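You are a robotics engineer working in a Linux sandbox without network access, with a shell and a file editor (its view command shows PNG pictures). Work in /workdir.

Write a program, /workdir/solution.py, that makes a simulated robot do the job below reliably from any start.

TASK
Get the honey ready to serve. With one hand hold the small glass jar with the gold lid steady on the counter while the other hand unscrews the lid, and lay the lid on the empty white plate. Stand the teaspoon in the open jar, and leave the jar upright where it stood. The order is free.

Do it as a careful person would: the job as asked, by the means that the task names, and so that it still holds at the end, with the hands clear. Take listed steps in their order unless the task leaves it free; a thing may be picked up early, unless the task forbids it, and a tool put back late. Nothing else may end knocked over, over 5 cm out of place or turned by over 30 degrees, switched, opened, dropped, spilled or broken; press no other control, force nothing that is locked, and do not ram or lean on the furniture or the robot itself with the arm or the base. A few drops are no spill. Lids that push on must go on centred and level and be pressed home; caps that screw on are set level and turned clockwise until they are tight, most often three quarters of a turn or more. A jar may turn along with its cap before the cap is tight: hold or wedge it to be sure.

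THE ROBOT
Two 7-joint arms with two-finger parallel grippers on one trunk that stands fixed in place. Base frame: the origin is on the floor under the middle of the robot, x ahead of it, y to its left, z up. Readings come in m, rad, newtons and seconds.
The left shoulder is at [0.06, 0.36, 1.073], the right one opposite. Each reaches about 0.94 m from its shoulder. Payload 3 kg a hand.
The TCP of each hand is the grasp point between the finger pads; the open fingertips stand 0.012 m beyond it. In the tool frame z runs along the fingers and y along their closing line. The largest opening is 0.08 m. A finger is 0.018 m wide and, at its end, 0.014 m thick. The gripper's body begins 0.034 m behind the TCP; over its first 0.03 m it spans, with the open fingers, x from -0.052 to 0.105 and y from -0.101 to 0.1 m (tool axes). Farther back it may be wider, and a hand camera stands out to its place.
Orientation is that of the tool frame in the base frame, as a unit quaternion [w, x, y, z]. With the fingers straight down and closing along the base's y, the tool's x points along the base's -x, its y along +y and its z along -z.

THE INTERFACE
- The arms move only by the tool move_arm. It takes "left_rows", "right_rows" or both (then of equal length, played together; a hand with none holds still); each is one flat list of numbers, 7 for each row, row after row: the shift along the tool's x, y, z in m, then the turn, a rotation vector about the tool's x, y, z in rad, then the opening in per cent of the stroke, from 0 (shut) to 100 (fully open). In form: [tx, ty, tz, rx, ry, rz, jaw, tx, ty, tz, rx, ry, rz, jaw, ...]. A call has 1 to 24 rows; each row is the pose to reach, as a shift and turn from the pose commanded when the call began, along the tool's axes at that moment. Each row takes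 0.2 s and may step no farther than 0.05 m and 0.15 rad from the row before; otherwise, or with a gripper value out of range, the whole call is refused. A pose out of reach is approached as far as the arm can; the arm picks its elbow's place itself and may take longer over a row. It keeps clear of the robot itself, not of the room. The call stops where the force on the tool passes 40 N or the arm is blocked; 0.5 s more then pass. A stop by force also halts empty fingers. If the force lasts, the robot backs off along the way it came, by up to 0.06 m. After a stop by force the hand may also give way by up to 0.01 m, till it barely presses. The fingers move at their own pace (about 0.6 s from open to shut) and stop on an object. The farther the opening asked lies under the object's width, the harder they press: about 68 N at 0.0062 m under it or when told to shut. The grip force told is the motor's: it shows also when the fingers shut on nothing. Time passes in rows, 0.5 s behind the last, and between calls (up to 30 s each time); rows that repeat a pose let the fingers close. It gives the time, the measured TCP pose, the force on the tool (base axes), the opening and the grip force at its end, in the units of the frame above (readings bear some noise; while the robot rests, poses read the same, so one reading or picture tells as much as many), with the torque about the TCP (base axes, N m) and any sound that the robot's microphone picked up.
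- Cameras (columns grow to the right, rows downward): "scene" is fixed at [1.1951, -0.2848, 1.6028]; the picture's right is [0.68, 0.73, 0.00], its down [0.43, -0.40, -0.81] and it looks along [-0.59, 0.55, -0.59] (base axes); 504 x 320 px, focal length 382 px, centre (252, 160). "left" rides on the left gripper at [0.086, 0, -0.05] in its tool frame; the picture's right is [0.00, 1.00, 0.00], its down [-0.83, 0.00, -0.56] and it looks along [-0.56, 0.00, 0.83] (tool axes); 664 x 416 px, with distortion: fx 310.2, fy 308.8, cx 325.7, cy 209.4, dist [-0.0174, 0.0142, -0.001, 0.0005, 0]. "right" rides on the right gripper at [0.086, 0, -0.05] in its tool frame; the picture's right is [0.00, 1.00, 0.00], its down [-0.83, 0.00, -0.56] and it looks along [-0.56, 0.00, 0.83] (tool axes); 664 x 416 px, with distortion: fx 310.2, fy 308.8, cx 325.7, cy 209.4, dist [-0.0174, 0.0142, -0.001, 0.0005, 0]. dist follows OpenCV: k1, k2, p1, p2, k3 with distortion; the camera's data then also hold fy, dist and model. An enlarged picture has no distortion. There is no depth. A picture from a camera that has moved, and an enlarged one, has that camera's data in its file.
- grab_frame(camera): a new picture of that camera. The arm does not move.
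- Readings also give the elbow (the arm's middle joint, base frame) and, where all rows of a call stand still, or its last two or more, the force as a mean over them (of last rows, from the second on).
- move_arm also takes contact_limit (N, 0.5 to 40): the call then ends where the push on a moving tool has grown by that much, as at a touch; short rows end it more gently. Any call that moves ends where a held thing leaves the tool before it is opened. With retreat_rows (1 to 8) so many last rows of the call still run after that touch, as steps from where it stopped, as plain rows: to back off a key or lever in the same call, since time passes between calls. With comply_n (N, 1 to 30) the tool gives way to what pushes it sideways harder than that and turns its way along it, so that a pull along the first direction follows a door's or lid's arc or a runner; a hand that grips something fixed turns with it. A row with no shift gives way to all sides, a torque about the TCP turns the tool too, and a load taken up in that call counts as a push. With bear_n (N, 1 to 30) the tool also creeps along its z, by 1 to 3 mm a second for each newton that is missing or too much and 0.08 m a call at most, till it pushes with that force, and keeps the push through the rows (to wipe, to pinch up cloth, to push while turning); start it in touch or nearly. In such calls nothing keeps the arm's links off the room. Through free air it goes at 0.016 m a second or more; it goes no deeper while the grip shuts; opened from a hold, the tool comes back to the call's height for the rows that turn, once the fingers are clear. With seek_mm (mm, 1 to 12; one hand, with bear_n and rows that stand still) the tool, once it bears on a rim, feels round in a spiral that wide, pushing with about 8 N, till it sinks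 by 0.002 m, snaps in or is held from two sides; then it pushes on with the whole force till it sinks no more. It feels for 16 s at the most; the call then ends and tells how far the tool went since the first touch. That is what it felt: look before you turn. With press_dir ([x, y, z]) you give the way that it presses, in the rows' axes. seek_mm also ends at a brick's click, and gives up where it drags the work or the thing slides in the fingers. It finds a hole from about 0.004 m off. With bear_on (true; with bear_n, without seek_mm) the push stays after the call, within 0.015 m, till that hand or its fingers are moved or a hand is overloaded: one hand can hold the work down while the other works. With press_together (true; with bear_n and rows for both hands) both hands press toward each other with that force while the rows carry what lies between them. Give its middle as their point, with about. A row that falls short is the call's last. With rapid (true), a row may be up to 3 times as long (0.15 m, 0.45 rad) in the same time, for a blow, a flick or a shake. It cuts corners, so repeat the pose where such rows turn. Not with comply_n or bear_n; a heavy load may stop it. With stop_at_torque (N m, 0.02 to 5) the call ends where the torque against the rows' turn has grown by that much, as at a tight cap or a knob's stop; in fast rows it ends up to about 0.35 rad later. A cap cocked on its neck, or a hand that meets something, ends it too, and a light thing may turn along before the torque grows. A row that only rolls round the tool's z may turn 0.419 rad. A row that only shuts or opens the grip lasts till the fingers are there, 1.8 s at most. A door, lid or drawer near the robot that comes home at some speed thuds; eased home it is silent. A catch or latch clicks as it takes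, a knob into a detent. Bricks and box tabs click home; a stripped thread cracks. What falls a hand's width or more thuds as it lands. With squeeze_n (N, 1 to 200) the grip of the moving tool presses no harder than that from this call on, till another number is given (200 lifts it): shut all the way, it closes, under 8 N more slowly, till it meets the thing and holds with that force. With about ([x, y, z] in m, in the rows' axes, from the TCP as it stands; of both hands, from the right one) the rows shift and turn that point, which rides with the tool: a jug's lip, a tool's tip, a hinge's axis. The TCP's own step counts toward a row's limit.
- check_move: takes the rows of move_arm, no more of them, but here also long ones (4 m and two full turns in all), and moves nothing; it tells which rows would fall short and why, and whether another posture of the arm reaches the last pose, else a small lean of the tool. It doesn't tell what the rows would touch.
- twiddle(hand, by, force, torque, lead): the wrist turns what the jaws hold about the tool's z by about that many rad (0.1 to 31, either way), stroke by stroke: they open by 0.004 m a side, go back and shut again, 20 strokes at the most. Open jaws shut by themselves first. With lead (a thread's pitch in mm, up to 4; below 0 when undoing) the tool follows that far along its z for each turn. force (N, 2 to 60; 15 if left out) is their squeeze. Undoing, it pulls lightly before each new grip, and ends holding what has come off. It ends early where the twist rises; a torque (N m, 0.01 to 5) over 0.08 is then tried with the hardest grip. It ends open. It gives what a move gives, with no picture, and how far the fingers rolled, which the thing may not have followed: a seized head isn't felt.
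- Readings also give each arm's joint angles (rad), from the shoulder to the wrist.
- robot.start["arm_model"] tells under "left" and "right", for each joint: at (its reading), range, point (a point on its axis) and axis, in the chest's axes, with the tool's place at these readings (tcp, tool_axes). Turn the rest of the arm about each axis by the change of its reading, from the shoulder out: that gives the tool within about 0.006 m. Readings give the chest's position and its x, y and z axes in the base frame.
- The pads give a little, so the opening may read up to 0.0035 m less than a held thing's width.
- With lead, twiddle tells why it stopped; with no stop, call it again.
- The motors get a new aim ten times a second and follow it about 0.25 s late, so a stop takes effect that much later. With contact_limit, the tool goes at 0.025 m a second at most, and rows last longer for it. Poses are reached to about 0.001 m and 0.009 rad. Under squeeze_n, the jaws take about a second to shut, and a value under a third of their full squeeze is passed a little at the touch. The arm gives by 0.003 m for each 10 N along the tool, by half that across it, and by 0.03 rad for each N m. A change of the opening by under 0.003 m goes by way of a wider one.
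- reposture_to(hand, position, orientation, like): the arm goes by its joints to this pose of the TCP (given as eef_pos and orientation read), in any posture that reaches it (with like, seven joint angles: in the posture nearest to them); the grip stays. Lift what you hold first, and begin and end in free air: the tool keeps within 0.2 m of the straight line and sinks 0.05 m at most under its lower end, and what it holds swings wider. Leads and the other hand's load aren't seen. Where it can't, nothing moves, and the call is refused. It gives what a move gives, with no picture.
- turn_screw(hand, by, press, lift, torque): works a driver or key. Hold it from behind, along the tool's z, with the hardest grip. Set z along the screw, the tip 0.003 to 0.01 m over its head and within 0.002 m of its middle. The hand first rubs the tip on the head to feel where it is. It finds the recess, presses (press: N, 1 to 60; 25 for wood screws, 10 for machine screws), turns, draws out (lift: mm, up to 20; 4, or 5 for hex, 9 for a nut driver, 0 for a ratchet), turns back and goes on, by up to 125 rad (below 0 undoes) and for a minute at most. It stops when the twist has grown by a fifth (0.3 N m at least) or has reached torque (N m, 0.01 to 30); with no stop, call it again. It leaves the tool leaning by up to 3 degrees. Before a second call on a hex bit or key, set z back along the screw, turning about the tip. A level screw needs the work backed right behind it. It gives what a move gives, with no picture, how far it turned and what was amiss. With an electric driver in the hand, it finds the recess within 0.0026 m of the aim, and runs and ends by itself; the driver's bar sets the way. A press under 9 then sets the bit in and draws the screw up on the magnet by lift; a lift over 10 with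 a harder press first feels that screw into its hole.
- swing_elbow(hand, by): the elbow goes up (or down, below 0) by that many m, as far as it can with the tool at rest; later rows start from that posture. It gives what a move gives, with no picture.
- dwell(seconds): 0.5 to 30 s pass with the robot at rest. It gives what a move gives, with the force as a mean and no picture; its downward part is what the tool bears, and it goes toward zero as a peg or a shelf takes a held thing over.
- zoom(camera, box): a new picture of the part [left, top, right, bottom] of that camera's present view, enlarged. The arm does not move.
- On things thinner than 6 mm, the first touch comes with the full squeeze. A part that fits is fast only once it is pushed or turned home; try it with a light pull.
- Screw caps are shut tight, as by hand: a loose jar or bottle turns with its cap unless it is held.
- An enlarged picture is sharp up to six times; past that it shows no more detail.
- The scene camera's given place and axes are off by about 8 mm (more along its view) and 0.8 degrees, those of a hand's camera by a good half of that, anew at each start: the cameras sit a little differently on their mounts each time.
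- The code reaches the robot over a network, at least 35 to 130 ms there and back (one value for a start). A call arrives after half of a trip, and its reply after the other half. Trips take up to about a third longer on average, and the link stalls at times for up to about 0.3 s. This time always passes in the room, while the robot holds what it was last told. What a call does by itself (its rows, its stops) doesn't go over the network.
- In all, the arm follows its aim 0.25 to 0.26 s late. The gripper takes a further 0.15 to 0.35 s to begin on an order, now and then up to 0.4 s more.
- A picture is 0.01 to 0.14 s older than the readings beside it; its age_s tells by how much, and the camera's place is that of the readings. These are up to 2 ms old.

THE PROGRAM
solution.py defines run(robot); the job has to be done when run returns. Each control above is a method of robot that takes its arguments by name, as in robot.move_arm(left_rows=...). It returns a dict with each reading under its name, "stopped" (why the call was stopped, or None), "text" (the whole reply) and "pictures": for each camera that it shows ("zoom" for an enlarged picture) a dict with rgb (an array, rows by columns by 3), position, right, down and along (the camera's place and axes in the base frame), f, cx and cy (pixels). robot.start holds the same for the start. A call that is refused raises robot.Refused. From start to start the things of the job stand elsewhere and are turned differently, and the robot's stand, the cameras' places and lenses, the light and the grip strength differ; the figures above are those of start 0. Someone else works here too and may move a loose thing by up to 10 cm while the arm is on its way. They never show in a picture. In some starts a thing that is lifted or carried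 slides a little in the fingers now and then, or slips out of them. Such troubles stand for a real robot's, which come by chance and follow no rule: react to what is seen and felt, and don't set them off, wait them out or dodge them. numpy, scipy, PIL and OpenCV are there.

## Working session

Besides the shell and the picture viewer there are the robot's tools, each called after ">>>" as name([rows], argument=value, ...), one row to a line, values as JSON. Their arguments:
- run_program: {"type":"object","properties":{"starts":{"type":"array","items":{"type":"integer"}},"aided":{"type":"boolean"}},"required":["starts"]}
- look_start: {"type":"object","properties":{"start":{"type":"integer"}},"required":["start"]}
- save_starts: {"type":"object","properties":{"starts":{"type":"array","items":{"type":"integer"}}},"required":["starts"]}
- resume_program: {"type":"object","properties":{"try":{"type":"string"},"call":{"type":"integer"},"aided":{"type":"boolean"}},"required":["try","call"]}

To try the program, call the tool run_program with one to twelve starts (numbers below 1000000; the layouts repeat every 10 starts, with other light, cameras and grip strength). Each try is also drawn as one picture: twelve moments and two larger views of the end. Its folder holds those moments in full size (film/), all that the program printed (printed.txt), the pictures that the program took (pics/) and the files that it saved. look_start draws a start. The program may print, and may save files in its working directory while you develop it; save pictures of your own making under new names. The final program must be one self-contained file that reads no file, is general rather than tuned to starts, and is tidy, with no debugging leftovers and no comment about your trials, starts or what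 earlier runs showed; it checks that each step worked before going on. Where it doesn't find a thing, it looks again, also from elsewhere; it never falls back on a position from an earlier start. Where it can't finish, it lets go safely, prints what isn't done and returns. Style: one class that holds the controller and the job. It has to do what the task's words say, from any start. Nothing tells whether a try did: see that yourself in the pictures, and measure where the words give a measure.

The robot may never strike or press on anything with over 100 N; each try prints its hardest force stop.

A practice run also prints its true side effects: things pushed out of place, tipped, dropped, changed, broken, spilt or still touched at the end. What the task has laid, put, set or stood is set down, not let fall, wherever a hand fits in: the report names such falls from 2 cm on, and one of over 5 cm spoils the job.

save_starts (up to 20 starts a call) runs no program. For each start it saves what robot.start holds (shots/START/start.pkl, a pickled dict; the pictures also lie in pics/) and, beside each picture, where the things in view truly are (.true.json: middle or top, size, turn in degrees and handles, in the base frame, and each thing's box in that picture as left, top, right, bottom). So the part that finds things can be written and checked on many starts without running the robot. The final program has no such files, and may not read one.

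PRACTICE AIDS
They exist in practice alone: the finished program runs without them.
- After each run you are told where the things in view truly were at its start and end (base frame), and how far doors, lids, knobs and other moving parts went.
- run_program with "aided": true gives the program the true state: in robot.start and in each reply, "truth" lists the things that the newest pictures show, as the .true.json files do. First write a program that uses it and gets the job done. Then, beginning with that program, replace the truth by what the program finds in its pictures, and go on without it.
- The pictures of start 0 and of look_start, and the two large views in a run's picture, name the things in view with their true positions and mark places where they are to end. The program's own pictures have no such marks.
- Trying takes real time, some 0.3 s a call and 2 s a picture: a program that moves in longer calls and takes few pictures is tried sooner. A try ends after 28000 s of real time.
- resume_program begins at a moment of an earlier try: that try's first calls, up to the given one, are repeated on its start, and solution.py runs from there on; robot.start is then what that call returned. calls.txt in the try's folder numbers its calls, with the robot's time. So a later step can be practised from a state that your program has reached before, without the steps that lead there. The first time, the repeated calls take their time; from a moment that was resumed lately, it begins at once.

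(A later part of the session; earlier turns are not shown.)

```bash
cd /workdir && ls && ls src dev runs && wc -l src/* && cat src/00_head.py src/10_kin.py src/20_motion.py
```

```text
dev
pics
runs
shots
solution.py
src
start0
dev:
__pycache__
bare_0.pkl
bare_1.pkl
bare_2.pkl
bare_3.pkl
bare_4.pkl
bare_5.pkl
bare_6.pkl
bare_7.pkl
bare_8.pkl
bare_9.pkl
build.sh
cal_011_0.pkl
cal_011_1.pkl
cal_011_2.pkl
cal_011_3.pkl
cal_011_4.pkl
cal_011_5.pkl
cal_011_6.pkl
cal_011_7.pkl
cal_011_8.pkl
cal_011_9.pkl
harness.py
kin.py
m.png
m_left.png
m_right.png
m_scene.png
main.py
mont.py
off.py
overlay.py
proto.py
showsurvey.py
spoonfeat.pkl
study1.py
t1.py
t10.py
t11.py
t12.py
t2.py
t3.py
t4.py
t5.py
t6.py
t7.py
t8.py
t9.py
util.py

runs:
002_start0
003_start0
004_start3
005_start3
006_start3
007_start3
008_start3
009_start4
010_start0
010_start1
011_start0
011_start1
011_start2
011_start3
011_start4
011_start5
011_start6
011_start7
011_start8
011_start9
012_start3
013_start3
014_start0
014_start1
014_start2
014_start4
014_start5
014_start6
014_start7
014_start8
014_start9
015_start9

src:
00_head.py
10_kin.py
20_motion.py
30_camera.py
35_find.py
40_job.py
   69 src/00_head.py
  172 src/10_kin.py
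  113 src/20_motion.py
  143 src/30_camera.py
  181 src/35_find.py
  431 src/40_job.py
 1109 total
"""Open the honey jar, lay its lid on the plate and stand the teaspoon in the jar."""
import itertools
from types import SimpleNamespace

import cv2
import numpy as np
from scipy.optimize import least_squares
from scipy.spatial.transform import Rotation

HANDS = ("left", "right")
CAMERAS = HANDS + ("scene",)
SIDE = {"left": 1, "right": -1}
OTHER = {"left": "right", "right": "left"}
UP = np.array([0.0, 0.0, 1.0])

# The part of the room that is mapped (least x and y, size in x and y) and a first guess of its height.
AREA_CORNER, AREA_SIZE = np.array([0.25, -0.75]), np.array([1.1, 1.6])
USUAL_COUNTER = 0.9
MAP_CELL, CLUTTER_HEIGHT = 0.01, 0.12

# Sizes of the things, in m.
JAR_RADIUS, JAR_HEIGHT, JAR_FLOOR, MOUTH_RADIUS = 0.035, 0.096, 0.004, 0.027
LID_RADIUS, LID_HEIGHT, LID_TOP, THREAD_PITCH = 0.030, 0.014, 0.099, 0.004
PLATE_RADIUS, PLATE_HEIGHT, PLATE_WELL = 0.099, 0.020, 0.006
SPOON_LENGTH, SPOON_HEIGHT = 0.140, 0.014

# The gripper as balls in the tool frame: x, y, z, radius.
HAND_BALLS = np.array(
    [(0, y, z, 0.025) for y in (-0.078, -0.04, 0, 0.04, 0.078) for z in (-0.06, -0.085)]
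    + [(-0.034, 0, -0.055, 0.019), (0.093, 0, -0.067, 0.021), (0.05, 0, -0.09, 0.02),
       (0, -0.058, -0.122, 0.032), (0, 0.09, -0.1, 0.015)])
OPENING = 0.08
FINGER_TIP, FINGER_HALF_WIDTH, FINGER_THICKNESS = 0.012, 0.009, 0.014
CAMERA_AT, CAMERA_DIP = np.array([0.086, 0.0, -0.05]), 34.0

# Poses of the left hand that show the counter, mirrored for the right: x, y, azimuth, pitch, camera up.
TOUR = ((0.62, 0.36, -70, 90, False), (0.55, 0.27, 80, 56, True), (0.78, 0.14, 10, 56, True),
        (0.52, 0.07, 10, 56, True))
# The jar is held from the side, under its shoulder; the lid slantwise, so that the hands clear each other.
HOLD_PITCH, HOLD_HEIGHT, LID_PITCH, WIDEST_SWING = 8, 0.06, 55, 35
# Ways to take the spoon's handle: the hand's lean from upright, and whether its camera is over the bowl.
SPOON_GRIPS = ((25, True), (40, True), (10, True), (25, False), (10, False))
SPOON_LEAN = 8
SQUEEZE, BACK_OFF, HOVER, CARRY_LIFT = 60, 0.075, 0.16, 0.02


class Setback(Exception):
    """A step did not work out; it may be tried again after a new look."""


class HoneyJob:
    """Controller, perception and job of the two-armed robot."""

    def __init__(self, robot):
        self.robot = robot
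        self.state = dict(robot.start)
        self.rng = np.random.default_rng(0)
        self.chains = {hand: self.read_chain(hand) for hand in HANDS}
        self.jaw = {hand: OPENING for hand in HANDS}
        self.load = {hand: np.zeros((0, 4)) for hand in HANDS}
        self.mounts = {camera: np.zeros(6) for camera in CAMERAS}
        self.counter = USUAL_COUNTER
        self.bare = np.zeros(self.window(None, 0, MAP_CELL).shape[:2], bool)
        self.room = np.zeros(self.bare.shape)
        self.front = AREA_CORNER[0]
        self.things = {}
        self.held, self.grip_width = dict.fromkeys(HANDS), dict.fromkeys(HANDS)
        self.jar = self.home = self.plate = self.lid = self.spoon = None
        self.jar_open = self.lid_laid = self.spoon_stood = False

    # ------------------------------------------------------------ geometry

    @staticmethod
    def heading(azimuth):
        """Level unit vector at that many degrees from the base's x."""
        return np.array([np.cos(np.radians(azimuth)), np.sin(np.radians(azimuth)), 0.0])

    @staticmethod
    def turn(axis, degrees):
        return Rotation.from_rotvec(np.radians(degrees) * np.asarray(axis, float)).as_matrix()

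    @classmethod
    def aim(cls, azimuth, pitch, camera_up=True):
        """Tool axes with the fingers along azimuth, pitched down, and closing level."""
        ahead, pitch = cls.heading(azimuth), np.radians(pitch)
        z = np.cos(pitch) * ahead - np.sin(pitch) * UP
        x = (np.sin(pitch) * ahead + np.cos(pitch) * UP) * (1 if camera_up else -1)
        return np.column_stack([x, np.cross(z, x), z])

    def spot(self, xy, height=0.0):
        """The point that high over the counter."""
        return np.array([xy[0], xy[1], self.counter + height])

    # ---------------------------------------------------------- kinematics

    def read_chain(self, hand):
        model = self.robot.start["arm_model"][hand]
        chest = np.array(self.robot.start["chest position"])
        chest_axes = np.array(self.robot.start["chest axes"])
        axes = np.array(model["axis"]) @ chest_axes
        axes /= np.linalg.norm(axes, axis=1, keepdims=True)
        low, high = np.array(model["range"]).T
        tool = Rotation.from_matrix((np.array(model["tool_axes"]) @ chest_axes).T).as_matrix()
        return {"at": np.array(model["at"]), "low": low, "high": high, "axes": axes, "tool": tool,
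                "points": chest + np.array(model["point"]) @ chest_axes,
                "tcp": chest + np.array(model["tcp"]) @ chest_axes,
                "skew": np.cross(np.eye(3)[None], axes[:, None, :])}

    def forward(self, hand, joints):
        """TCP places, tool axes, joint points and joint axes for rows of joint angles."""
        chain = self.chains[hand]
        change = np.atleast_2d(joints) - chain["at"]
        count = len(change)
        spin, shift = np.broadcast_to(np.eye(3), (count, 3, 3)), np.zeros((count, 3))
        points, axes = np.empty((count, 7, 3)), np.empty((count, 7, 3))
        for j, (point, axis, skew) in enumerate(zip(chain["points"], chain["axes"], chain["skew"])):
            points[:, j], axes[:, j] = spin @ point + shift, spin @ axis
            angle = change[:, j, None, None]
            spin = spin @ (np.eye(3) + np.sin(angle) * skew + (1 - np.cos(angle)) * (skew @ skew))
            shift = points[:, j] - spin @ point
        return spin @ chain["tcp"] + shift, spin @ chain["tool"], points, axes

    def inverse(self, hand, place, tool, joints, steps):
        """Joint angles near the given ones for these poses, and which of them arrive."""
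        chain = self.chains[hand]
        for step in range(steps + 1):
            tcp, now, points, axes = self.forward(hand, joints)
            twist = Rotation.from_matrix(tool @ now.transpose(0, 2, 1)).as_rotvec()
            error = np.hstack([place - tcp, 0.25 * twist])
            if step == steps:
                return joints, np.linalg.norm(error, axis=1) < 0.0015
            jacobian = np.concatenate([np.cross(axes, tcp[:, None] - points), 0.25 * axes], axis=2)
            normal = jacobian.transpose(0, 2, 1) @ jacobian + 2e-4 * np.eye(6)
            change = (jacobian @ np.linalg.solve(normal, error[..., None]))[..., 0]
            change *= np.minimum(1, 0.4 / (np.abs(change).max(axis=1, keepdims=True) + 1e-9))
            joints = np.clip(joints + change, chain["low"] + 0.03, chain["high"] - 0.03)

    def balls(self, hand, joints, jaw=None):
        """Balls round the arm, and round the hand with its load: (centres, radii) of each."""
        tcp, tool, points, axes = self.forward(hand, joints)
        shoulder, elbow, wrist = points[:, 1], points[:, 3], points[:, 5]
        hinge, inward, fingers = axes[:, 3], -SIDE[hand] * axes[:, 5], tool[:, :, 2]
        back = axes[:, 4] * np.sign(np.sum(axes[:, 4] * (elbow - wrist), axis=1))[:, None]
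        arm = [((shoulder + elbow) / 2, 0.07), (elbow + 0.06 * hinge, 0.06), (elbow - 0.06 * hinge, 0.06),
               (wrist + 0.28 * back, 0.06), (wrist + 0.21 * back + 0.02 * inward, 0.06),
               (wrist + 0.14 * back + 0.07 * inward, 0.042), (wrist + 0.07 * back + 0.085 * inward, 0.042),
               (wrist + 0.08 * inward, 0.054), (wrist + 0.03 * inward, 0.056), (wrist - 0.008 * inward, 0.052),
               (tcp - 0.25 * fingers, 0.047), (tcp - 0.2 * fingers, 0.046), (tcp - 0.145 * fingers, 0.046)]
        half = (self.jaw[hand] if jaw is None else jaw) / 2
        local = np.vstack([HAND_BALLS, self.load[hand]]
                          + [[(0, side * (half + 0.007), 0, 0.011), (0, side * (half + 0.012), -0.022, 0.012)]
                             for side in (-1, 1)])
        return ((np.stack([centre for centre, _ in arm], axis=1), np.array([radius for _, radius in arm])),
                (tcp[:, None] + local[:, :3] @ tool.transpose(0, 2, 1), local[:, 3]))

    def whole_arm(self, hand, joints=None, with_hand=True):
        """Centres and radii of all balls of an arm in one posture."""
        parts = self.balls(hand, self.joints(hand) if joints is None else joints)[:1 + with_hand]
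        return np.vstack([centres[0] for centres, _ in parts]), np.concatenate([radii for _, radii in parts])

    @staticmethod
    def gap_to_posts(centres, radii, posts):
        """Least gap of each set of balls to upright cylinders (x, y, radius, top)."""
        if len(posts) == 0:
            return np.ones(len(centres))
        posts = np.array(posts)
        out = np.linalg.norm(centres[:, :, None, :2] - posts[:, :2], axis=3) - posts[:, 2]
        over = centres[:, :, None, 2] - posts[:, 3]
        return (np.hypot(np.maximum(out, 0), np.maximum(over, 0)) - radii[:, None]).min(axis=(1, 2))

    def room_at(self, points):
        """Level distance of points from the nearest part of the counter that is not known to be free."""
        cells = np.clip(np.rint((points[..., :2] - AREA_CORNER) / MAP_CELL), 0, np.array(self.room.shape[::-1]) - 1)
        return self.room[cells[..., 1].astype(int), cells[..., 0].astype(int)]

    def clearance(self, hand, joints, touching=(), jaw=None, other=None):
        """Least gaps of the arm's links and of the hand to everything that is known.

        The hand may touch what `touching` names. `other` is the other arm's
        posture if not its present one, or False if it will be out of the way.
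        """
        gaps = []
        for (centres, radii), skip in zip(self.balls(hand, joints, jaw), ((), touching)):
            posts = [post for name, thing in self.things.items() if name not in skip for post in thing]
            gap = self.gap_to_posts(centres, radii, posts)
            over_clutter = np.maximum(centres[..., 2] - self.counter - CLUTTER_HEIGHT, 0)
            gap = np.minimum(gap, (np.hypot(self.room_at(centres), over_clutter) - radii).min(axis=1))
            if "counter" not in skip:
                gap = np.minimum(gap, (centres[..., 2] - radii).min(axis=1) - self.counter)
            if other is not False:
                far, far_radii = self.whole_arm(OTHER[hand], other, "hand" not in skip)
                square = (centres ** 2).sum(axis=2)[..., None] + (far ** 2).sum(axis=1) - 2 * centres @ far.T
                gap = np.minimum(gap, (np.sqrt(np.abs(square)) - radii[:, None] - far_radii).min(axis=(1, 2)))
            gaps.append(gap)
        return gaps

    def comfort(self, hand, joints, **setting):
        """1 for a posture with room all round, below 0 for one that must not be taken."""
        chain = self.chains[hand]
        arm_gap, hand_gap = self.clearance(hand, joints, **setting)
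        to_limit = np.minimum(joints - chain["low"], chain["high"] - joints).min(axis=1)
        return np.minimum.reduce([(arm_gap - 0.015) / 0.03, (hand_gap - 0.003) / 0.015, (to_limit - 0.08) / 0.2,
                                  (joints[:, 3] - 0.55) / 0.35, np.ones(len(joints))])

    def rate(self, hand, paths, start=None, seeds=14, **setting):
        """Follow each path (equally many poses) with the arm, from its best posture or from `start`.

        Gives each path's score (below 0 if it can't be followed) and its joint angles at every pose.
        """
        chain = self.chains[hand]
        places = np.array([[place for place, _ in path] for path in paths])
        tools = np.array([[tool for _, tool in path] for path in paths])
        if start is None:
            spread = self.rng.uniform(-1, 1, (seeds, 7)) * [0.9, 0.4, 1.1, 0.5, 2.6, 0.9, 2.6]
            start = np.vstack([self.joints(hand), np.array([0.3, 0.2, 0, 1.8, 0, 1.2, -0.7]) + spread])
        start = np.clip(np.atleast_2d(start), chain["low"], chain["high"])
        which, joints = np.repeat(np.arange(len(paths)), len(start)), np.tile(start, (len(paths), 1))
        least, trail = np.ones(len(which)), np.zeros((len(which), 0, 7))
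        for k in range(places.shape[1]):
            if len(which):
                after, arrived = self.inverse(hand, places[which, k], tools[which, k], joints, 12 if k else 36)
                least = np.minimum(least, self.comfort(hand, after, **setting))
                keep = arrived & (least > 0) & ((k == 0) | (np.abs(after - joints).max(axis=1) < 1.0))
                trail = np.concatenate([trail, after[:, None]], axis=1)[keep]
                which, joints, least = which[keep], after[keep], least[keep]
        scores, postures = np.full(len(paths), -1.0), np.zeros((len(paths), places.shape[1], 7))
        if len(which):
            elbow_high = self.forward(hand, trail[:, 0])[2][:, 3, 2] - chain["points"][1, 2]
            effort = np.abs(trail[:, 0] - self.joints(hand)).sum(axis=1) * (0.08 if self.held[hand] else 0.02)
            liking = least + 0.5 * elbow_high - 0.1 * trail[:, 0, 2] ** 2 - effort
            for n in np.argsort(liking):
                scores[which[n]], postures[which[n]] = 2 + least[n] - effort[n], trail[n]
        return scores, postures

    def choose(self, hand, paths, merit=0.0, **setting):
        """Index and joint angles of the best path, or None."""
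        scores, postures = self.rate(hand, paths, **setting)
        if scores.max() <= 0:
            return None
        best = int(np.argmax(np.where(scores > 0, scores + merit, -np.inf)))
        return best, postures[best]

    # -------------------------------------------------------------- motion

    def call(self, control, **arguments):
        reply = getattr(self.robot, control)(**arguments)
        self.state.update(reply)
        return reply

    def joints(self, hand):
        return np.array(self.state[hand + "_joint angles"])

    def pose(self, hand):
        w, x, y, z = self.state[hand + "_orientation"]
        return np.array(self.state[hand + "_eef_pos"]), Rotation.from_quat([x, y, z, w]).as_matrix()

    def width(self, hand):
        return self.state[hand + "_gripper_width"]

    @staticmethod
    def between(first, last, step=0.04, turn=0.12):
        """Evenly spaced poses after the first up to the last."""
        twist = Rotation.from_matrix(first[1].T @ last[1]).as_rotvec()
        count = int(max(1, np.ceil(np.linalg.norm(last[0] - first[0]) / step), np.ceil(np.linalg.norm(twist) / turn)))
        return [(first[0] + part * (last[0] - first[0]), first[1] @ Rotation.from_rotvec(part * twist).as_matrix())
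                for part in np.arange(1, count + 1) / count]

    def play(self, hand, poses, **options):
        """Run through closely spaced poses; gives why the robot stopped early, or None."""
        place, tool = self.pose(hand)
        for first in range(0, len(poses), 24):
            batch = poses[first:first + 24]
            rows = [float(value) for to, axes in batch
                    for value in (*(tool.T @ (to - place)), *Rotation.from_matrix(tool.T @ axes).as_rotvec(),
                                  100 * self.jaw[hand] / OPENING)]
            stopped = self.call("move_arm", **{hand + "_rows": rows}, **options)["stopped"]
            if stopped:
                return stopped
            place, tool = batch[-1]
        return None

    def move(self, hand, place, tool=None, step=0.03, turn=0.12, **options):
        """Straight line to a pose; gives why the robot stopped early, or None."""
        now = self.pose(hand)
        poses = self.between(now, (place, now[1] if tool is None else tool), step, turn)
        return self.play(hand, poses + poses[-1:], **options)

    def shift(self, hand, by, **options):
        return self.move(hand, self.pose(hand)[0] + by, **options)

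    def set_jaw(self, hand, opening, squeeze=200):
        """Open or shut the fingers in place; gives the width they end at."""
        self.jaw[hand] = opening
        self.play(hand, [self.pose(hand)] * 4, squeeze_n=squeeze)
        return self.width(hand)

    def route(self, hand, goal, boldness):
        """Postures that lead to the goal with room to spare, or None."""
        chain, start = self.chains[hand], self.joints(hand)
        vias = start + self.rng.uniform(0.1, 0.9, (160, 2, 1)).cumsum(axis=1) / 1.5 * (goal - start)
        vias += self.rng.normal(0, boldness, (160, 1, 7)) * self.rng.uniform(0.2, 1, (160, 1, 1))
        vias[:, :, 1] -= self.rng.uniform(0, 0.6, (160, 1))
        vias[0] = [start + (goal - start) / 3, goal - (goal - start) / 3]
        vias = np.clip(vias, chain["low"] + 0.06, chain["high"] - 0.06)
        corners = np.concatenate([np.tile(start, (160, 1, 1)), vias, np.tile(goal, (160, 1, 1))], axis=1)
        legs = np.diff(corners, axis=1)
        samples = corners[:, :-1, None] + np.linspace(0.1, 1, 10)[:, None] * legs[:, :, None]
        from_ends = [np.abs(samples - end).max(axis=3).reshape(160, -1) for end in (start, goal)]
        at_ends = np.minimum(*self.clearance(hand, np.array([start, goal])))
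        wanted = np.minimum.reduce([gap - 0.004 + 0.04 * far for gap, far in zip(at_ends, from_ends)]).clip(None, 0.05)
        lengths = np.linalg.norm(legs * [1.5, 1.5, 1.2, 1.2, 0.8, 0.8, 0.4], axis=2).sum(axis=1)
        for group in np.split(np.argsort(lengths), [1, 20, 60]):
            gaps = np.minimum(*self.clearance(hand, samples[group].reshape(-1, 7))).reshape(len(group), -1)
            for n in group[(gaps >= wanted[group]).all(axis=1)]:
                return corners[n, [0, 3]] if n == 0 else corners[n]
        return None

    def travel(self, hand, goal):
        """Go through free air to a posture, by the joints."""
        for boldness in (0.2, 0.4, 0.4, 0.7, 0.7, 1.0):
            corners = self.route(hand, goal, boldness)
            if corners is None:
                continue
            try:
                for first, last in zip(corners, corners[1:]):
                    count = int(np.ceil(np.abs((last - first) * [1, 1, 1, 1, 0.7, 0.7, 0.4]).max() / 0.7 + 1e-6))
                    for joints in np.linspace(first, last, count + 1)[1:]:
                        self.reposture(hand, joints)
                return
            except self.robot.Refused:
                continue
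        raise Setback(f"no free way for the {hand} arm")

    def reposture(self, hand, joints):
        place, tool, _, _ = self.forward(hand, joints)
        x, y, z, w = Rotation.from_matrix(tool[0]).as_quat().tolist()
        reply = self.call("reposture_to", hand=hand, position=place[0].tolist(), orientation=[w, x, y, z],
                          like=joints.tolist())
        if reply["stopped"]:
            raise Setback(f"the {hand} arm was stopped on its way: {reply['stopped']}")

    def go_to_best(self, hand, poses, merit=0.0):
        """Travel to the best of several poses in free air; gives its index."""
        choice = self.choose(hand, [[pose] for pose in poses], merit)
        if choice is None:
            raise Setback(f"the {hand} arm reaches none of the wanted poses")
        self.travel(hand, choice[1][0])
        return choice[0]

    def park(self, hand):
        """Take an arm up and out of the other's way."""
        place = self.spot((0.42, 0.42 * SIDE[hand]), 0.34)
        if np.linalg.norm(self.pose(hand)[0] - place) > 0.02:
            self.go_to_best(hand, [(place, self.aim(0, 90, camera_up=False))])
```

```bash
cd /workdir && cat src/30_camera.py src/35_find.py
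```

```text
    # ------------------------------------------------------------- cameras

    def read_picture(self, camera, picture):
        """A view: the picture, its camera's data and the balls of the robot that may hide things."""
        fingers = [self.pose(hand)[0] + self.pose(hand)[1] @ (0, side * (self.width(hand) / 2 + out), back)
                   for hand in HANDS for side in (-1, 1)
                   for out, back in ((0.006, 0.004), (0.008, -0.01), (0.014, -0.024), (0.018, -0.038))]
        centres, radii = zip(*(self.whole_arm(hand) for hand in HANDS), (fingers, np.full(len(fingers), 0.0135)))
        view = SimpleNamespace(
            camera=camera, rgb=np.ascontiguousarray(picture["rgb"]), position=np.array(picture["position"]),
            axes=np.column_stack([picture["right"], picture["down"], picture["along"]]),
            focal=np.array([picture["f"], picture.get("fy") or picture["f"]]),
            centre=np.array([picture["cx"], picture["cy"]]) - 0.5,
            lens=np.array(picture["dist"] if picture.get("dist") is not None else np.zeros(5), float))
        view.size = np.array(view.rgb.shape[1::-1])
        view.reach = self.sight_range(view, np.vstack(centres), np.concatenate(radii))
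        return view

    def sight_range(self, view, centres, radii):
        """How far each pixel sees before one of these balls is in the way."""
        coarse = view.size // 4
        pixels = (np.dstack(np.meshgrid(*map(np.arange, coarse))).reshape(-1, 2) + 0.5) * view.size / coarse
        eye, rays = self.rays(view, pixels)
        apart = np.linalg.norm(centres - eye, axis=1) > radii + 0.025
        away, radii = centres[apart] - eye, radii[apart]
        ranges = np.linalg.norm(away, axis=1)
        reach = np.where(rays @ away.T > np.sqrt(ranges ** 2 - radii ** 2), ranges, 9.0).min(axis=1)
        reach = cv2.erode(reach.reshape(coarse[::-1]).astype(np.float32), np.ones((3, 3)))
        return cv2.resize(reach, view.size.tolist(), interpolation=cv2.INTER_NEAREST)

    def look(self, camera):
        self.call("dwell", seconds=0.5)
        return self.read_picture(camera, self.call("grab_frame", camera=camera)["pictures"][camera])

    def look_closer(self, view, point, size):
        """An enlarged picture, about that many m high, round a point in a view just taken."""
        half = size / 2 * view.focal[0] / np.linalg.norm(point - view.position) * view.size / view.size[1]
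        half = np.minimum(half, view.size / 2)
        middle = np.clip(self.project(view, point), half, view.size - half)
        reply = self.call("zoom", camera=view.camera, box=[*(middle - half).tolist(), *(middle + half).tolist()])
        return self.read_picture(view.camera, reply["pictures"]["zoom"])

    def eye(self, view):
        """Place and axes of a view's camera, corrected for how it sits on its mount."""
        mount = self.mounts[view.camera]
        return view.position + view.axes @ mount[:3], view.axes @ Rotation.from_rotvec(mount[3:]).as_matrix()

    def project(self, view, points):
        """Pixels of points in the base frame; those behind the camera land outside the picture."""
        eye, axes = self.eye(view)
        local = (np.asarray(points) - eye) @ axes
        x, y = np.moveaxis(np.clip(local[..., :2] / np.maximum(local[..., 2:], 1e-6), -1.6, 1.6), -1, 0)
        k1, k2, p1, p2, k3 = view.lens
        square = x * x + y * y
        radial = 1 + square * (k1 + square * (k2 + square * k3))
        bent = np.stack([x * radial + 2 * p1 * x * y + p2 * (square + 2 * x * x),
                         y * radial + 2 * p2 * x * y + p1 * (square + 2 * y * y)], axis=-1)
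        return np.where(square[..., None] < 2.4, bent * view.focal + view.centre, -1e4)

    def rays(self, view, pixels):
        """The camera's place and unit vectors from it through the pixels."""
        eye, axes = self.eye(view)
        flat = (np.asarray(pixels, float) - view.centre) / view.focal
        flat = cv2.undistortPoints(flat.reshape(-1, 1, 2), np.eye(3), view.lens)[:, 0]
        rays = np.column_stack([flat, np.ones(len(flat))]) @ axes.T
        return eye, rays / np.linalg.norm(rays, axis=1, keepdims=True)

    def on_level(self, view, pixels, height=0.0):
        """Where the pixels' rays meet the level that high over the counter."""
        eye, rays = self.rays(view, pixels)
        return eye + rays * ((self.counter + height - eye[2]) / np.minimum(rays[:, 2], -1e-3))[:, None]

    def grid(self, corner, size, cell, height=0.0):
        """Points of a level grid; rows run along y and columns along x."""
        x, y = np.meshgrid(*(start + np.arange(round(extent / cell)) * cell for start, extent in zip(corner, size)))
        return np.dstack([x, y, np.full_like(x, self.counter + height)])

    def sample(self, view, image, points):
        """An image of this view at a grid of points, and which of them are in sight."""
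        pixels = self.project(view, points).astype(np.float32)
        ranges = np.linalg.norm(points - view.position, axis=-1)
        return (cv2.remap(image, pixels, None, cv2.INTER_LINEAR, borderMode=cv2.BORDER_REPLICATE),
                cv2.remap(view.reach, pixels, None, cv2.INTER_NEAREST) > ranges)

    def coarseness(self, view, points):
        """About how much of the counter one pixel covers at these points, in m."""
        away = points - self.eye(view)[0]
        depth = np.maximum(away @ view.axes[:, 2], 1e-3)
        return depth / view.focal[0] * np.sqrt(depth / np.abs(away[..., 2]))

    def landmarks(self, view):
        """Pixels and descriptors of the specks on the counter, described as seen from above."""
        cell = 0.0015
        points = self.grid(AREA_CORNER, AREA_SIZE, cell)
        gray, seen = self.sample(view, cv2.cvtColor(view.rgb, cv2.COLOR_RGB2GRAY), points)
        seen = cv2.erode((seen & (self.coarseness(view, points) < 0.004)).astype(np.uint8), np.ones((9, 9)))
        sift = cv2.SIFT_create(2500, contrastThreshold=0.02)
        specks = {speck.pt: cv2.KeyPoint(*speck.pt, speck.size, 0) for speck in sift.detect(gray, seen)}
        specks, descriptors = sift.compute(gray, list(specks.values()))
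        if len(specks) < 2:
            return np.zeros((0, 2)), np.zeros((0, 128), np.float32)
        places = AREA_CORNER + (np.array([speck.pt for speck in specks]) - 0.25) * cell
        return self.project(view, np.column_stack([places, np.full(len(places), self.counter)])), descriptors

    def pair_up(self, views):
        """For each two views, the pixels in both of specks that they share."""
        pairs = []
        marks = [(view, *self.landmarks(view)) for view in views]
        for (first, pixels, looks), (second, others, other_looks) in itertools.combinations(marks, 2):
            if min(len(pixels), len(others)) < 12:
                continue
            found = np.array([(best.queryIdx, best.trainIdx) for best, rival
                              in cv2.BFMatcher().knnMatch(looks, other_looks, k=2)
                              if best.distance < 0.75 * rival.distance]).reshape(-1, 2)
            if len(found) >= 12:
                here, there = pixels[found[:, 0]], others[found[:, 1]]
                _, agree = cv2.estimateAffine2D(self.on_level(first, here)[:, :2] * 1000,
                                                self.on_level(second, there)[:, :2] * 1000, ransacReprojThreshold=3)
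                agree = np.flatnonzero(agree)
                if len(agree) >= 12:
                    agree = self.rng.permutation(agree)[:80]
                    pairs.append((first, here[agree], second, there[agree]))
        return pairs

    def calibrate(self, views):
        """Fit the counter's height and the cameras' mounts so that the views agree on the counter."""
        pairs = self.pair_up(views)
        if not pairs:
            raise Setback("the views have nothing in common")

        def misfit(values):
            self.counter = values[0]
            self.mounts = dict(zip(CAMERAS, values[1:].reshape(-1, 6)))
            errors = [values[1:] / np.tile([0.005] * 3 + [0.01] * 3, len(CAMERAS))]
            for first, here, second, there in pairs:
                one, two = self.on_level(first, here), self.on_level(second, there)
                blur = np.hypot(self.coarseness(first, one), self.coarseness(second, two))
                errors.append(((one - two)[:, :2] / blur[:, None]).ravel())
            return np.concatenate(errors)

        start = np.concatenate([[self.counter]] + [self.mounts[camera] for camera in CAMERAS])
        return misfit(least_squares(misfit, start, loss="soft_l1", x_scale=0.01).x)

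    # ------------------------------------------------------ finding things

    @staticmethod
    def offsets(cell, reach):
        """The x and y of a square stencil's cells from its middle."""
        steps = np.arange(-round(reach / cell), round(reach / cell) + 1) * cell
        return np.meshgrid(steps, steps)

    @staticmethod
    def blur(image, sigma):
        return cv2.GaussianBlur(image, (0, 0), sigma)

    @staticmethod
    def mean_under(image, seen, stencil, share=0.6):
        """Mean of what is seen under the stencil at each cell; NaN where less than that share is seen."""
        stencil, seen = (stencil / stencil.sum()).astype(np.float32), seen.astype(np.float32)
        cover = cv2.filter2D(seen, -1, stencil, borderType=cv2.BORDER_CONSTANT)
        total = cv2.filter2D(image * seen, -1, stencil, borderType=cv2.BORDER_CONSTANT)
        return total / np.where(cover > share, cover, np.nan)

    @staticmethod
    def peak(scores, points):
        """The highest score and its x and y."""
        scores = np.nan_to_num(scores, nan=-1.0)
        best = np.unravel_index(np.argmax(scores), scores.shape)
        return float(scores[best]), points[best][:2]

    @staticmethod
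    def brightness(view):
        return np.log(cv2.cvtColor(view.rgb, cv2.COLOR_RGB2GRAY).astype(np.float32) + 10)

    @staticmethod
    def yellowness(view):
        red, green, blue = cv2.split(np.log(view.rgb.astype(np.float32) + 8))
        tint = green - blue - 0.5 * abs(red - green)
        return np.clip((tint - np.percentile(tint, 30)) / 0.5, 0, 1)

    def window(self, near, reach, cell, height=0.0):
        """A grid round a place, or over the whole area."""
        if near is None:
            return self.grid(AREA_CORNER, AREA_SIZE, cell, height)
        return self.grid(near[:2] - reach, (2 * reach, 2 * reach), cell, height)

    def blend(self, views, points, measure):
        """Mean of measure(view) over the views, the sharper ones counting more, and where any sees well."""
        total, weights, well_seen = 0.0, 1e-9, False
        for view in views:
            values, seen = measure(view)
            coarseness = self.coarseness(view, points)
            weight = seen * (0.001 / coarseness) ** 3
            total, weights = total + values * weight, weights + weight
            well_seen = well_seen | (seen & (coarseness < 0.003))
        return (total / weights).astype(np.float32), well_seen

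    def map_counter(self, views):
        """Note where the counter is bare: only there do views from different places show the same specks."""
        points = self.window(None, 0, 0.002)
        total, squares, weights, weight_squares = np.zeros((4, *points.shape[:2]), np.float32)
        for view in views:
            bright, seen = self.sample(view, self.brightness(view), points)
            seen &= self.blur((bright > np.log(252)).astype(np.float32), 3) < 0.1
            specks = self.blur(bright, 1.5) - self.blur(bright, 4)
            weight = (seen * np.clip(2 - self.coarseness(view, points) / 0.003, 0, 1)).astype(np.float32)
            specks *= weight / np.sqrt(self.blur(specks ** 2, 5) + 0.015 ** 2)
            total, squares = total + specks, squares + specks ** 2
            weights, weight_squares = weights + weight, weight_squares + weight ** 2
        agreement = self.blur(total ** 2 - squares, 7) / (self.blur(weights ** 2 - weight_squares, 7) + 0.1)
        bare = cv2.resize(agreement, self.bare.shape[::-1], interpolation=cv2.INTER_AREA) > 0.35
        bare = cv2.morphologyEx(bare.astype(np.uint8), cv2.MORPH_OPEN, np.ones((5, 5)))
        self.bare = cv2.morphologyEx(bare, cv2.MORPH_CLOSE, np.ones((5, 5))) > 0
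        self.front = np.percentile(self.window(None, 0, MAP_CELL)[self.bare, 0], 1)

    def find_lid(self, views, top, near=None):
        """Middle of the gold lid whose top is that high over the counter, or None."""
        cell = 0.002
        points = self.window(near, 0.2, cell, top - LID_HEIGHT / 2)
        gold, seen = self.blend(views, points, lambda view: self.sample(view, self.yellowness(view), points))
        radius = np.hypot(*self.offsets(cell, 0.06))
        score, middle = self.peak(self.mean_under(gold, seen, radius < LID_RADIUS, 0.45) - 1.5
                                  * self.mean_under(gold, seen, abs(radius - 0.053) < 0.007, 0.3), points)
        self.debug = [score]
        if score < 0.35:
            return None
        cell = 0.0004
        points = self.window(middle, 0.08, cell, top)
        x, y = self.offsets(cell, 0.066)

        def fit(view):
            away = self.eye(view)[0] - self.spot(middle, top)
            outline = np.minimum.reduce([
                np.hypot(x - away[0] * part, y - away[1] * part) - (LID_RADIUS - 0.0008) * (1 - part)
                for part in np.linspace(0, LID_HEIGHT / (away[2] + LID_HEIGHT), 8)])
            gold, seen = self.sample(view, self.yellowness(view), points)
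            edge = (self.mean_under(gold, seen, abs(outline + 0.002) < 0.002, 0.5)
                    - self.mean_under(gold, seen, abs(outline - 0.002) < 0.002, 0.5))
            self.debug.append(self.peak(edge, points)[0])
            return self.peak(edge, points)

        fits = map(fit, sorted(views, key=lambda view: self.coarseness(view, self.spot(middle, top))))
        return next((exact for score, exact in fits if score > 0.3 and np.linalg.norm(exact - middle) < 0.015), None)

    def find_plate(self, views, near=None):
        """Middle of the plain bright disc of the plate's size, or None."""
        cell = 0.002
        points = self.window(near, 0.26, cell, PLATE_HEIGHT)

        def measure(view):
            bright, seen = self.sample(view, self.blur(self.brightness(view), 0.6), points)
            fine = self.blur(bright, 1.0) - self.blur(bright, 2.5)
            return np.array([self.blur(bright, 1.0) - self.blur(bright, 8), np.minimum(abs(fine) / 0.02, 1)]), seen

        (step, specks), seen = self.blend(views, points, measure)
        radius = np.hypot(*self.offsets(cell, 0.14))
        rim = (self.mean_under(step, seen, abs(radius - PLATE_RADIUS + 0.004) < 0.003, 0.4)
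               - self.mean_under(step, seen, abs(radius - PLATE_RADIUS - 0.004) < 0.003, 0.4))
        plain = (self.mean_under(specks, seen, abs(radius - 0.125) < 0.015, 0.3)
                 - self.mean_under(specks, seen, radius < 0.08, 0.3))
        score, middle = self.peak(np.where(plain > 0.25, rim, 0), points)
        self.debug = (score, self.peak(plain, points)[0], rim, plain, points)
        return middle if score > 0.2 else None

    def find_mouth(self, views, near=None):
        """Middle of the open jar, by the crisp ring of its mouth, or None."""
        cell = 0.0007 if near is not None else 0.001
        points = self.window(near, 0.17, cell, JAR_HEIGHT)

        def measure(view):
            bright, seen = self.sample(view, self.brightness(view), points)
            dy, dx = np.gradient(self.blur(bright, 0.7))
            energy = dx * dx + dy * dy + 0.04 ** 2
            return np.array([(dx * dx - dy * dy) / energy, 2 * dx * dy / energy]), seen

        (straight, slanted), seen = self.blend(views, points, measure)
        x, y = self.offsets(cell, 0.03)
        ring, angle = abs(np.hypot(x, y) - 0.0255) < 0.002, 2 * np.arctan2(y, x)
        edges = sum(cv2.filter2D(marks * seen, -1, (ring * way / ring.sum()).astype(np.float32))
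                    for marks, way in ((straight, np.cos(angle)), (slanted, np.sin(angle))))
        score, middle = self.peak(edges, points)
        self.debug = score
        return middle if score > 0.15 else None

    def spoon_marks(self, view, points):
        """Darkness, glints and the lie of edges on a grid, each against its surroundings."""
        rows, columns = points.shape[:2]
        fine = cv2.resize(points, (2 * columns, 2 * rows), interpolation=cv2.INTER_LINEAR)
        bright, seen = self.sample(view, self.brightness(view), fine)
        dull = cv2.morphologyEx(bright, cv2.MORPH_OPEN, cv2.getStructuringElement(cv2.MORPH_ELLIPSE, (9, 9)))
        dy, dx = np.gradient(self.blur(bright, 0.9))
        energy = self.blur(dx * dx + dy * dy, 2) + 0.015 ** 2
        marks = np.dstack([-dull, np.minimum(bright - dull, 0.5), (dx * dx - dy * dy) / energy, 2 * dx * dy / energy])
        marks = cv2.resize(marks, (columns, rows), interpolation=cv2.INTER_AREA)
        seen = cv2.erode(seen[::2, ::2].astype(np.float32), np.ones((3, 3)))
        marks -= self.blur(marks * seen[..., None], 15) / (self.blur(seen, 15)[..., None] + 1e-6)
        marks[..., 0] = np.clip(marks[..., 0], -0.15, 0.5)
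        return np.moveaxis(marks, 2, 0), seen > 0

    def find_spoon(self, views, near=None):
        """Middle of the lying spoon and the azimuth from its handle to its bowl, or None."""
        cell = 0.002
        points = self.window(near, 0.2, cell, SPOON_HEIGHT / 2)
        (dark, glints, straight, slanted), seen = self.blend(views, points, lambda view: self.spoon_marks(view, points))
        x, y = self.offsets(cell, 0.09)

        def fit(azimuth):
            cos, sin, _ = self.heading(azimuth)
            along, across = x * cos + y * sin, abs(y * cos - x * sin)
            oval = np.hypot((along - 0.0485) / 0.0215, across / 0.0145)
            shaft = (along > -SPOON_LENGTH / 2) & (along < 0.024)
            lengthwise = np.float32(sin * sin - cos * cos) * straight - np.float32(2 * sin * cos) * slanted
            bowl, handle = (self.mean_under(marks, seen, inside, 0.8) - self.mean_under(marks, seen, beside, 0.5)
                            for marks, inside, beside in (
                                (4 * dark + 12 * glints, oval < 1, abs(oval - 1.6) < 0.3),
                                (3 * dark + 8 * glints + 3 * lengthwise, shaft * np.clip(3 - across / cell, 0, 1),
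                                 shaft & (abs(across - 0.0125) < 0.0035))))
            return (*self.peak(np.minimum(bowl, handle) + 0.3 * np.maximum(bowl, handle), points), azimuth)

        rough = max(map(fit, range(0, 360, 6)), key=lambda result: result[0])[2]
        score, middle, azimuth = max(map(fit, rough + np.arange(-4, 5)), key=lambda result: result[0])
        self.debug = score
        return (middle, azimuth) if score > 1.6 else None
```

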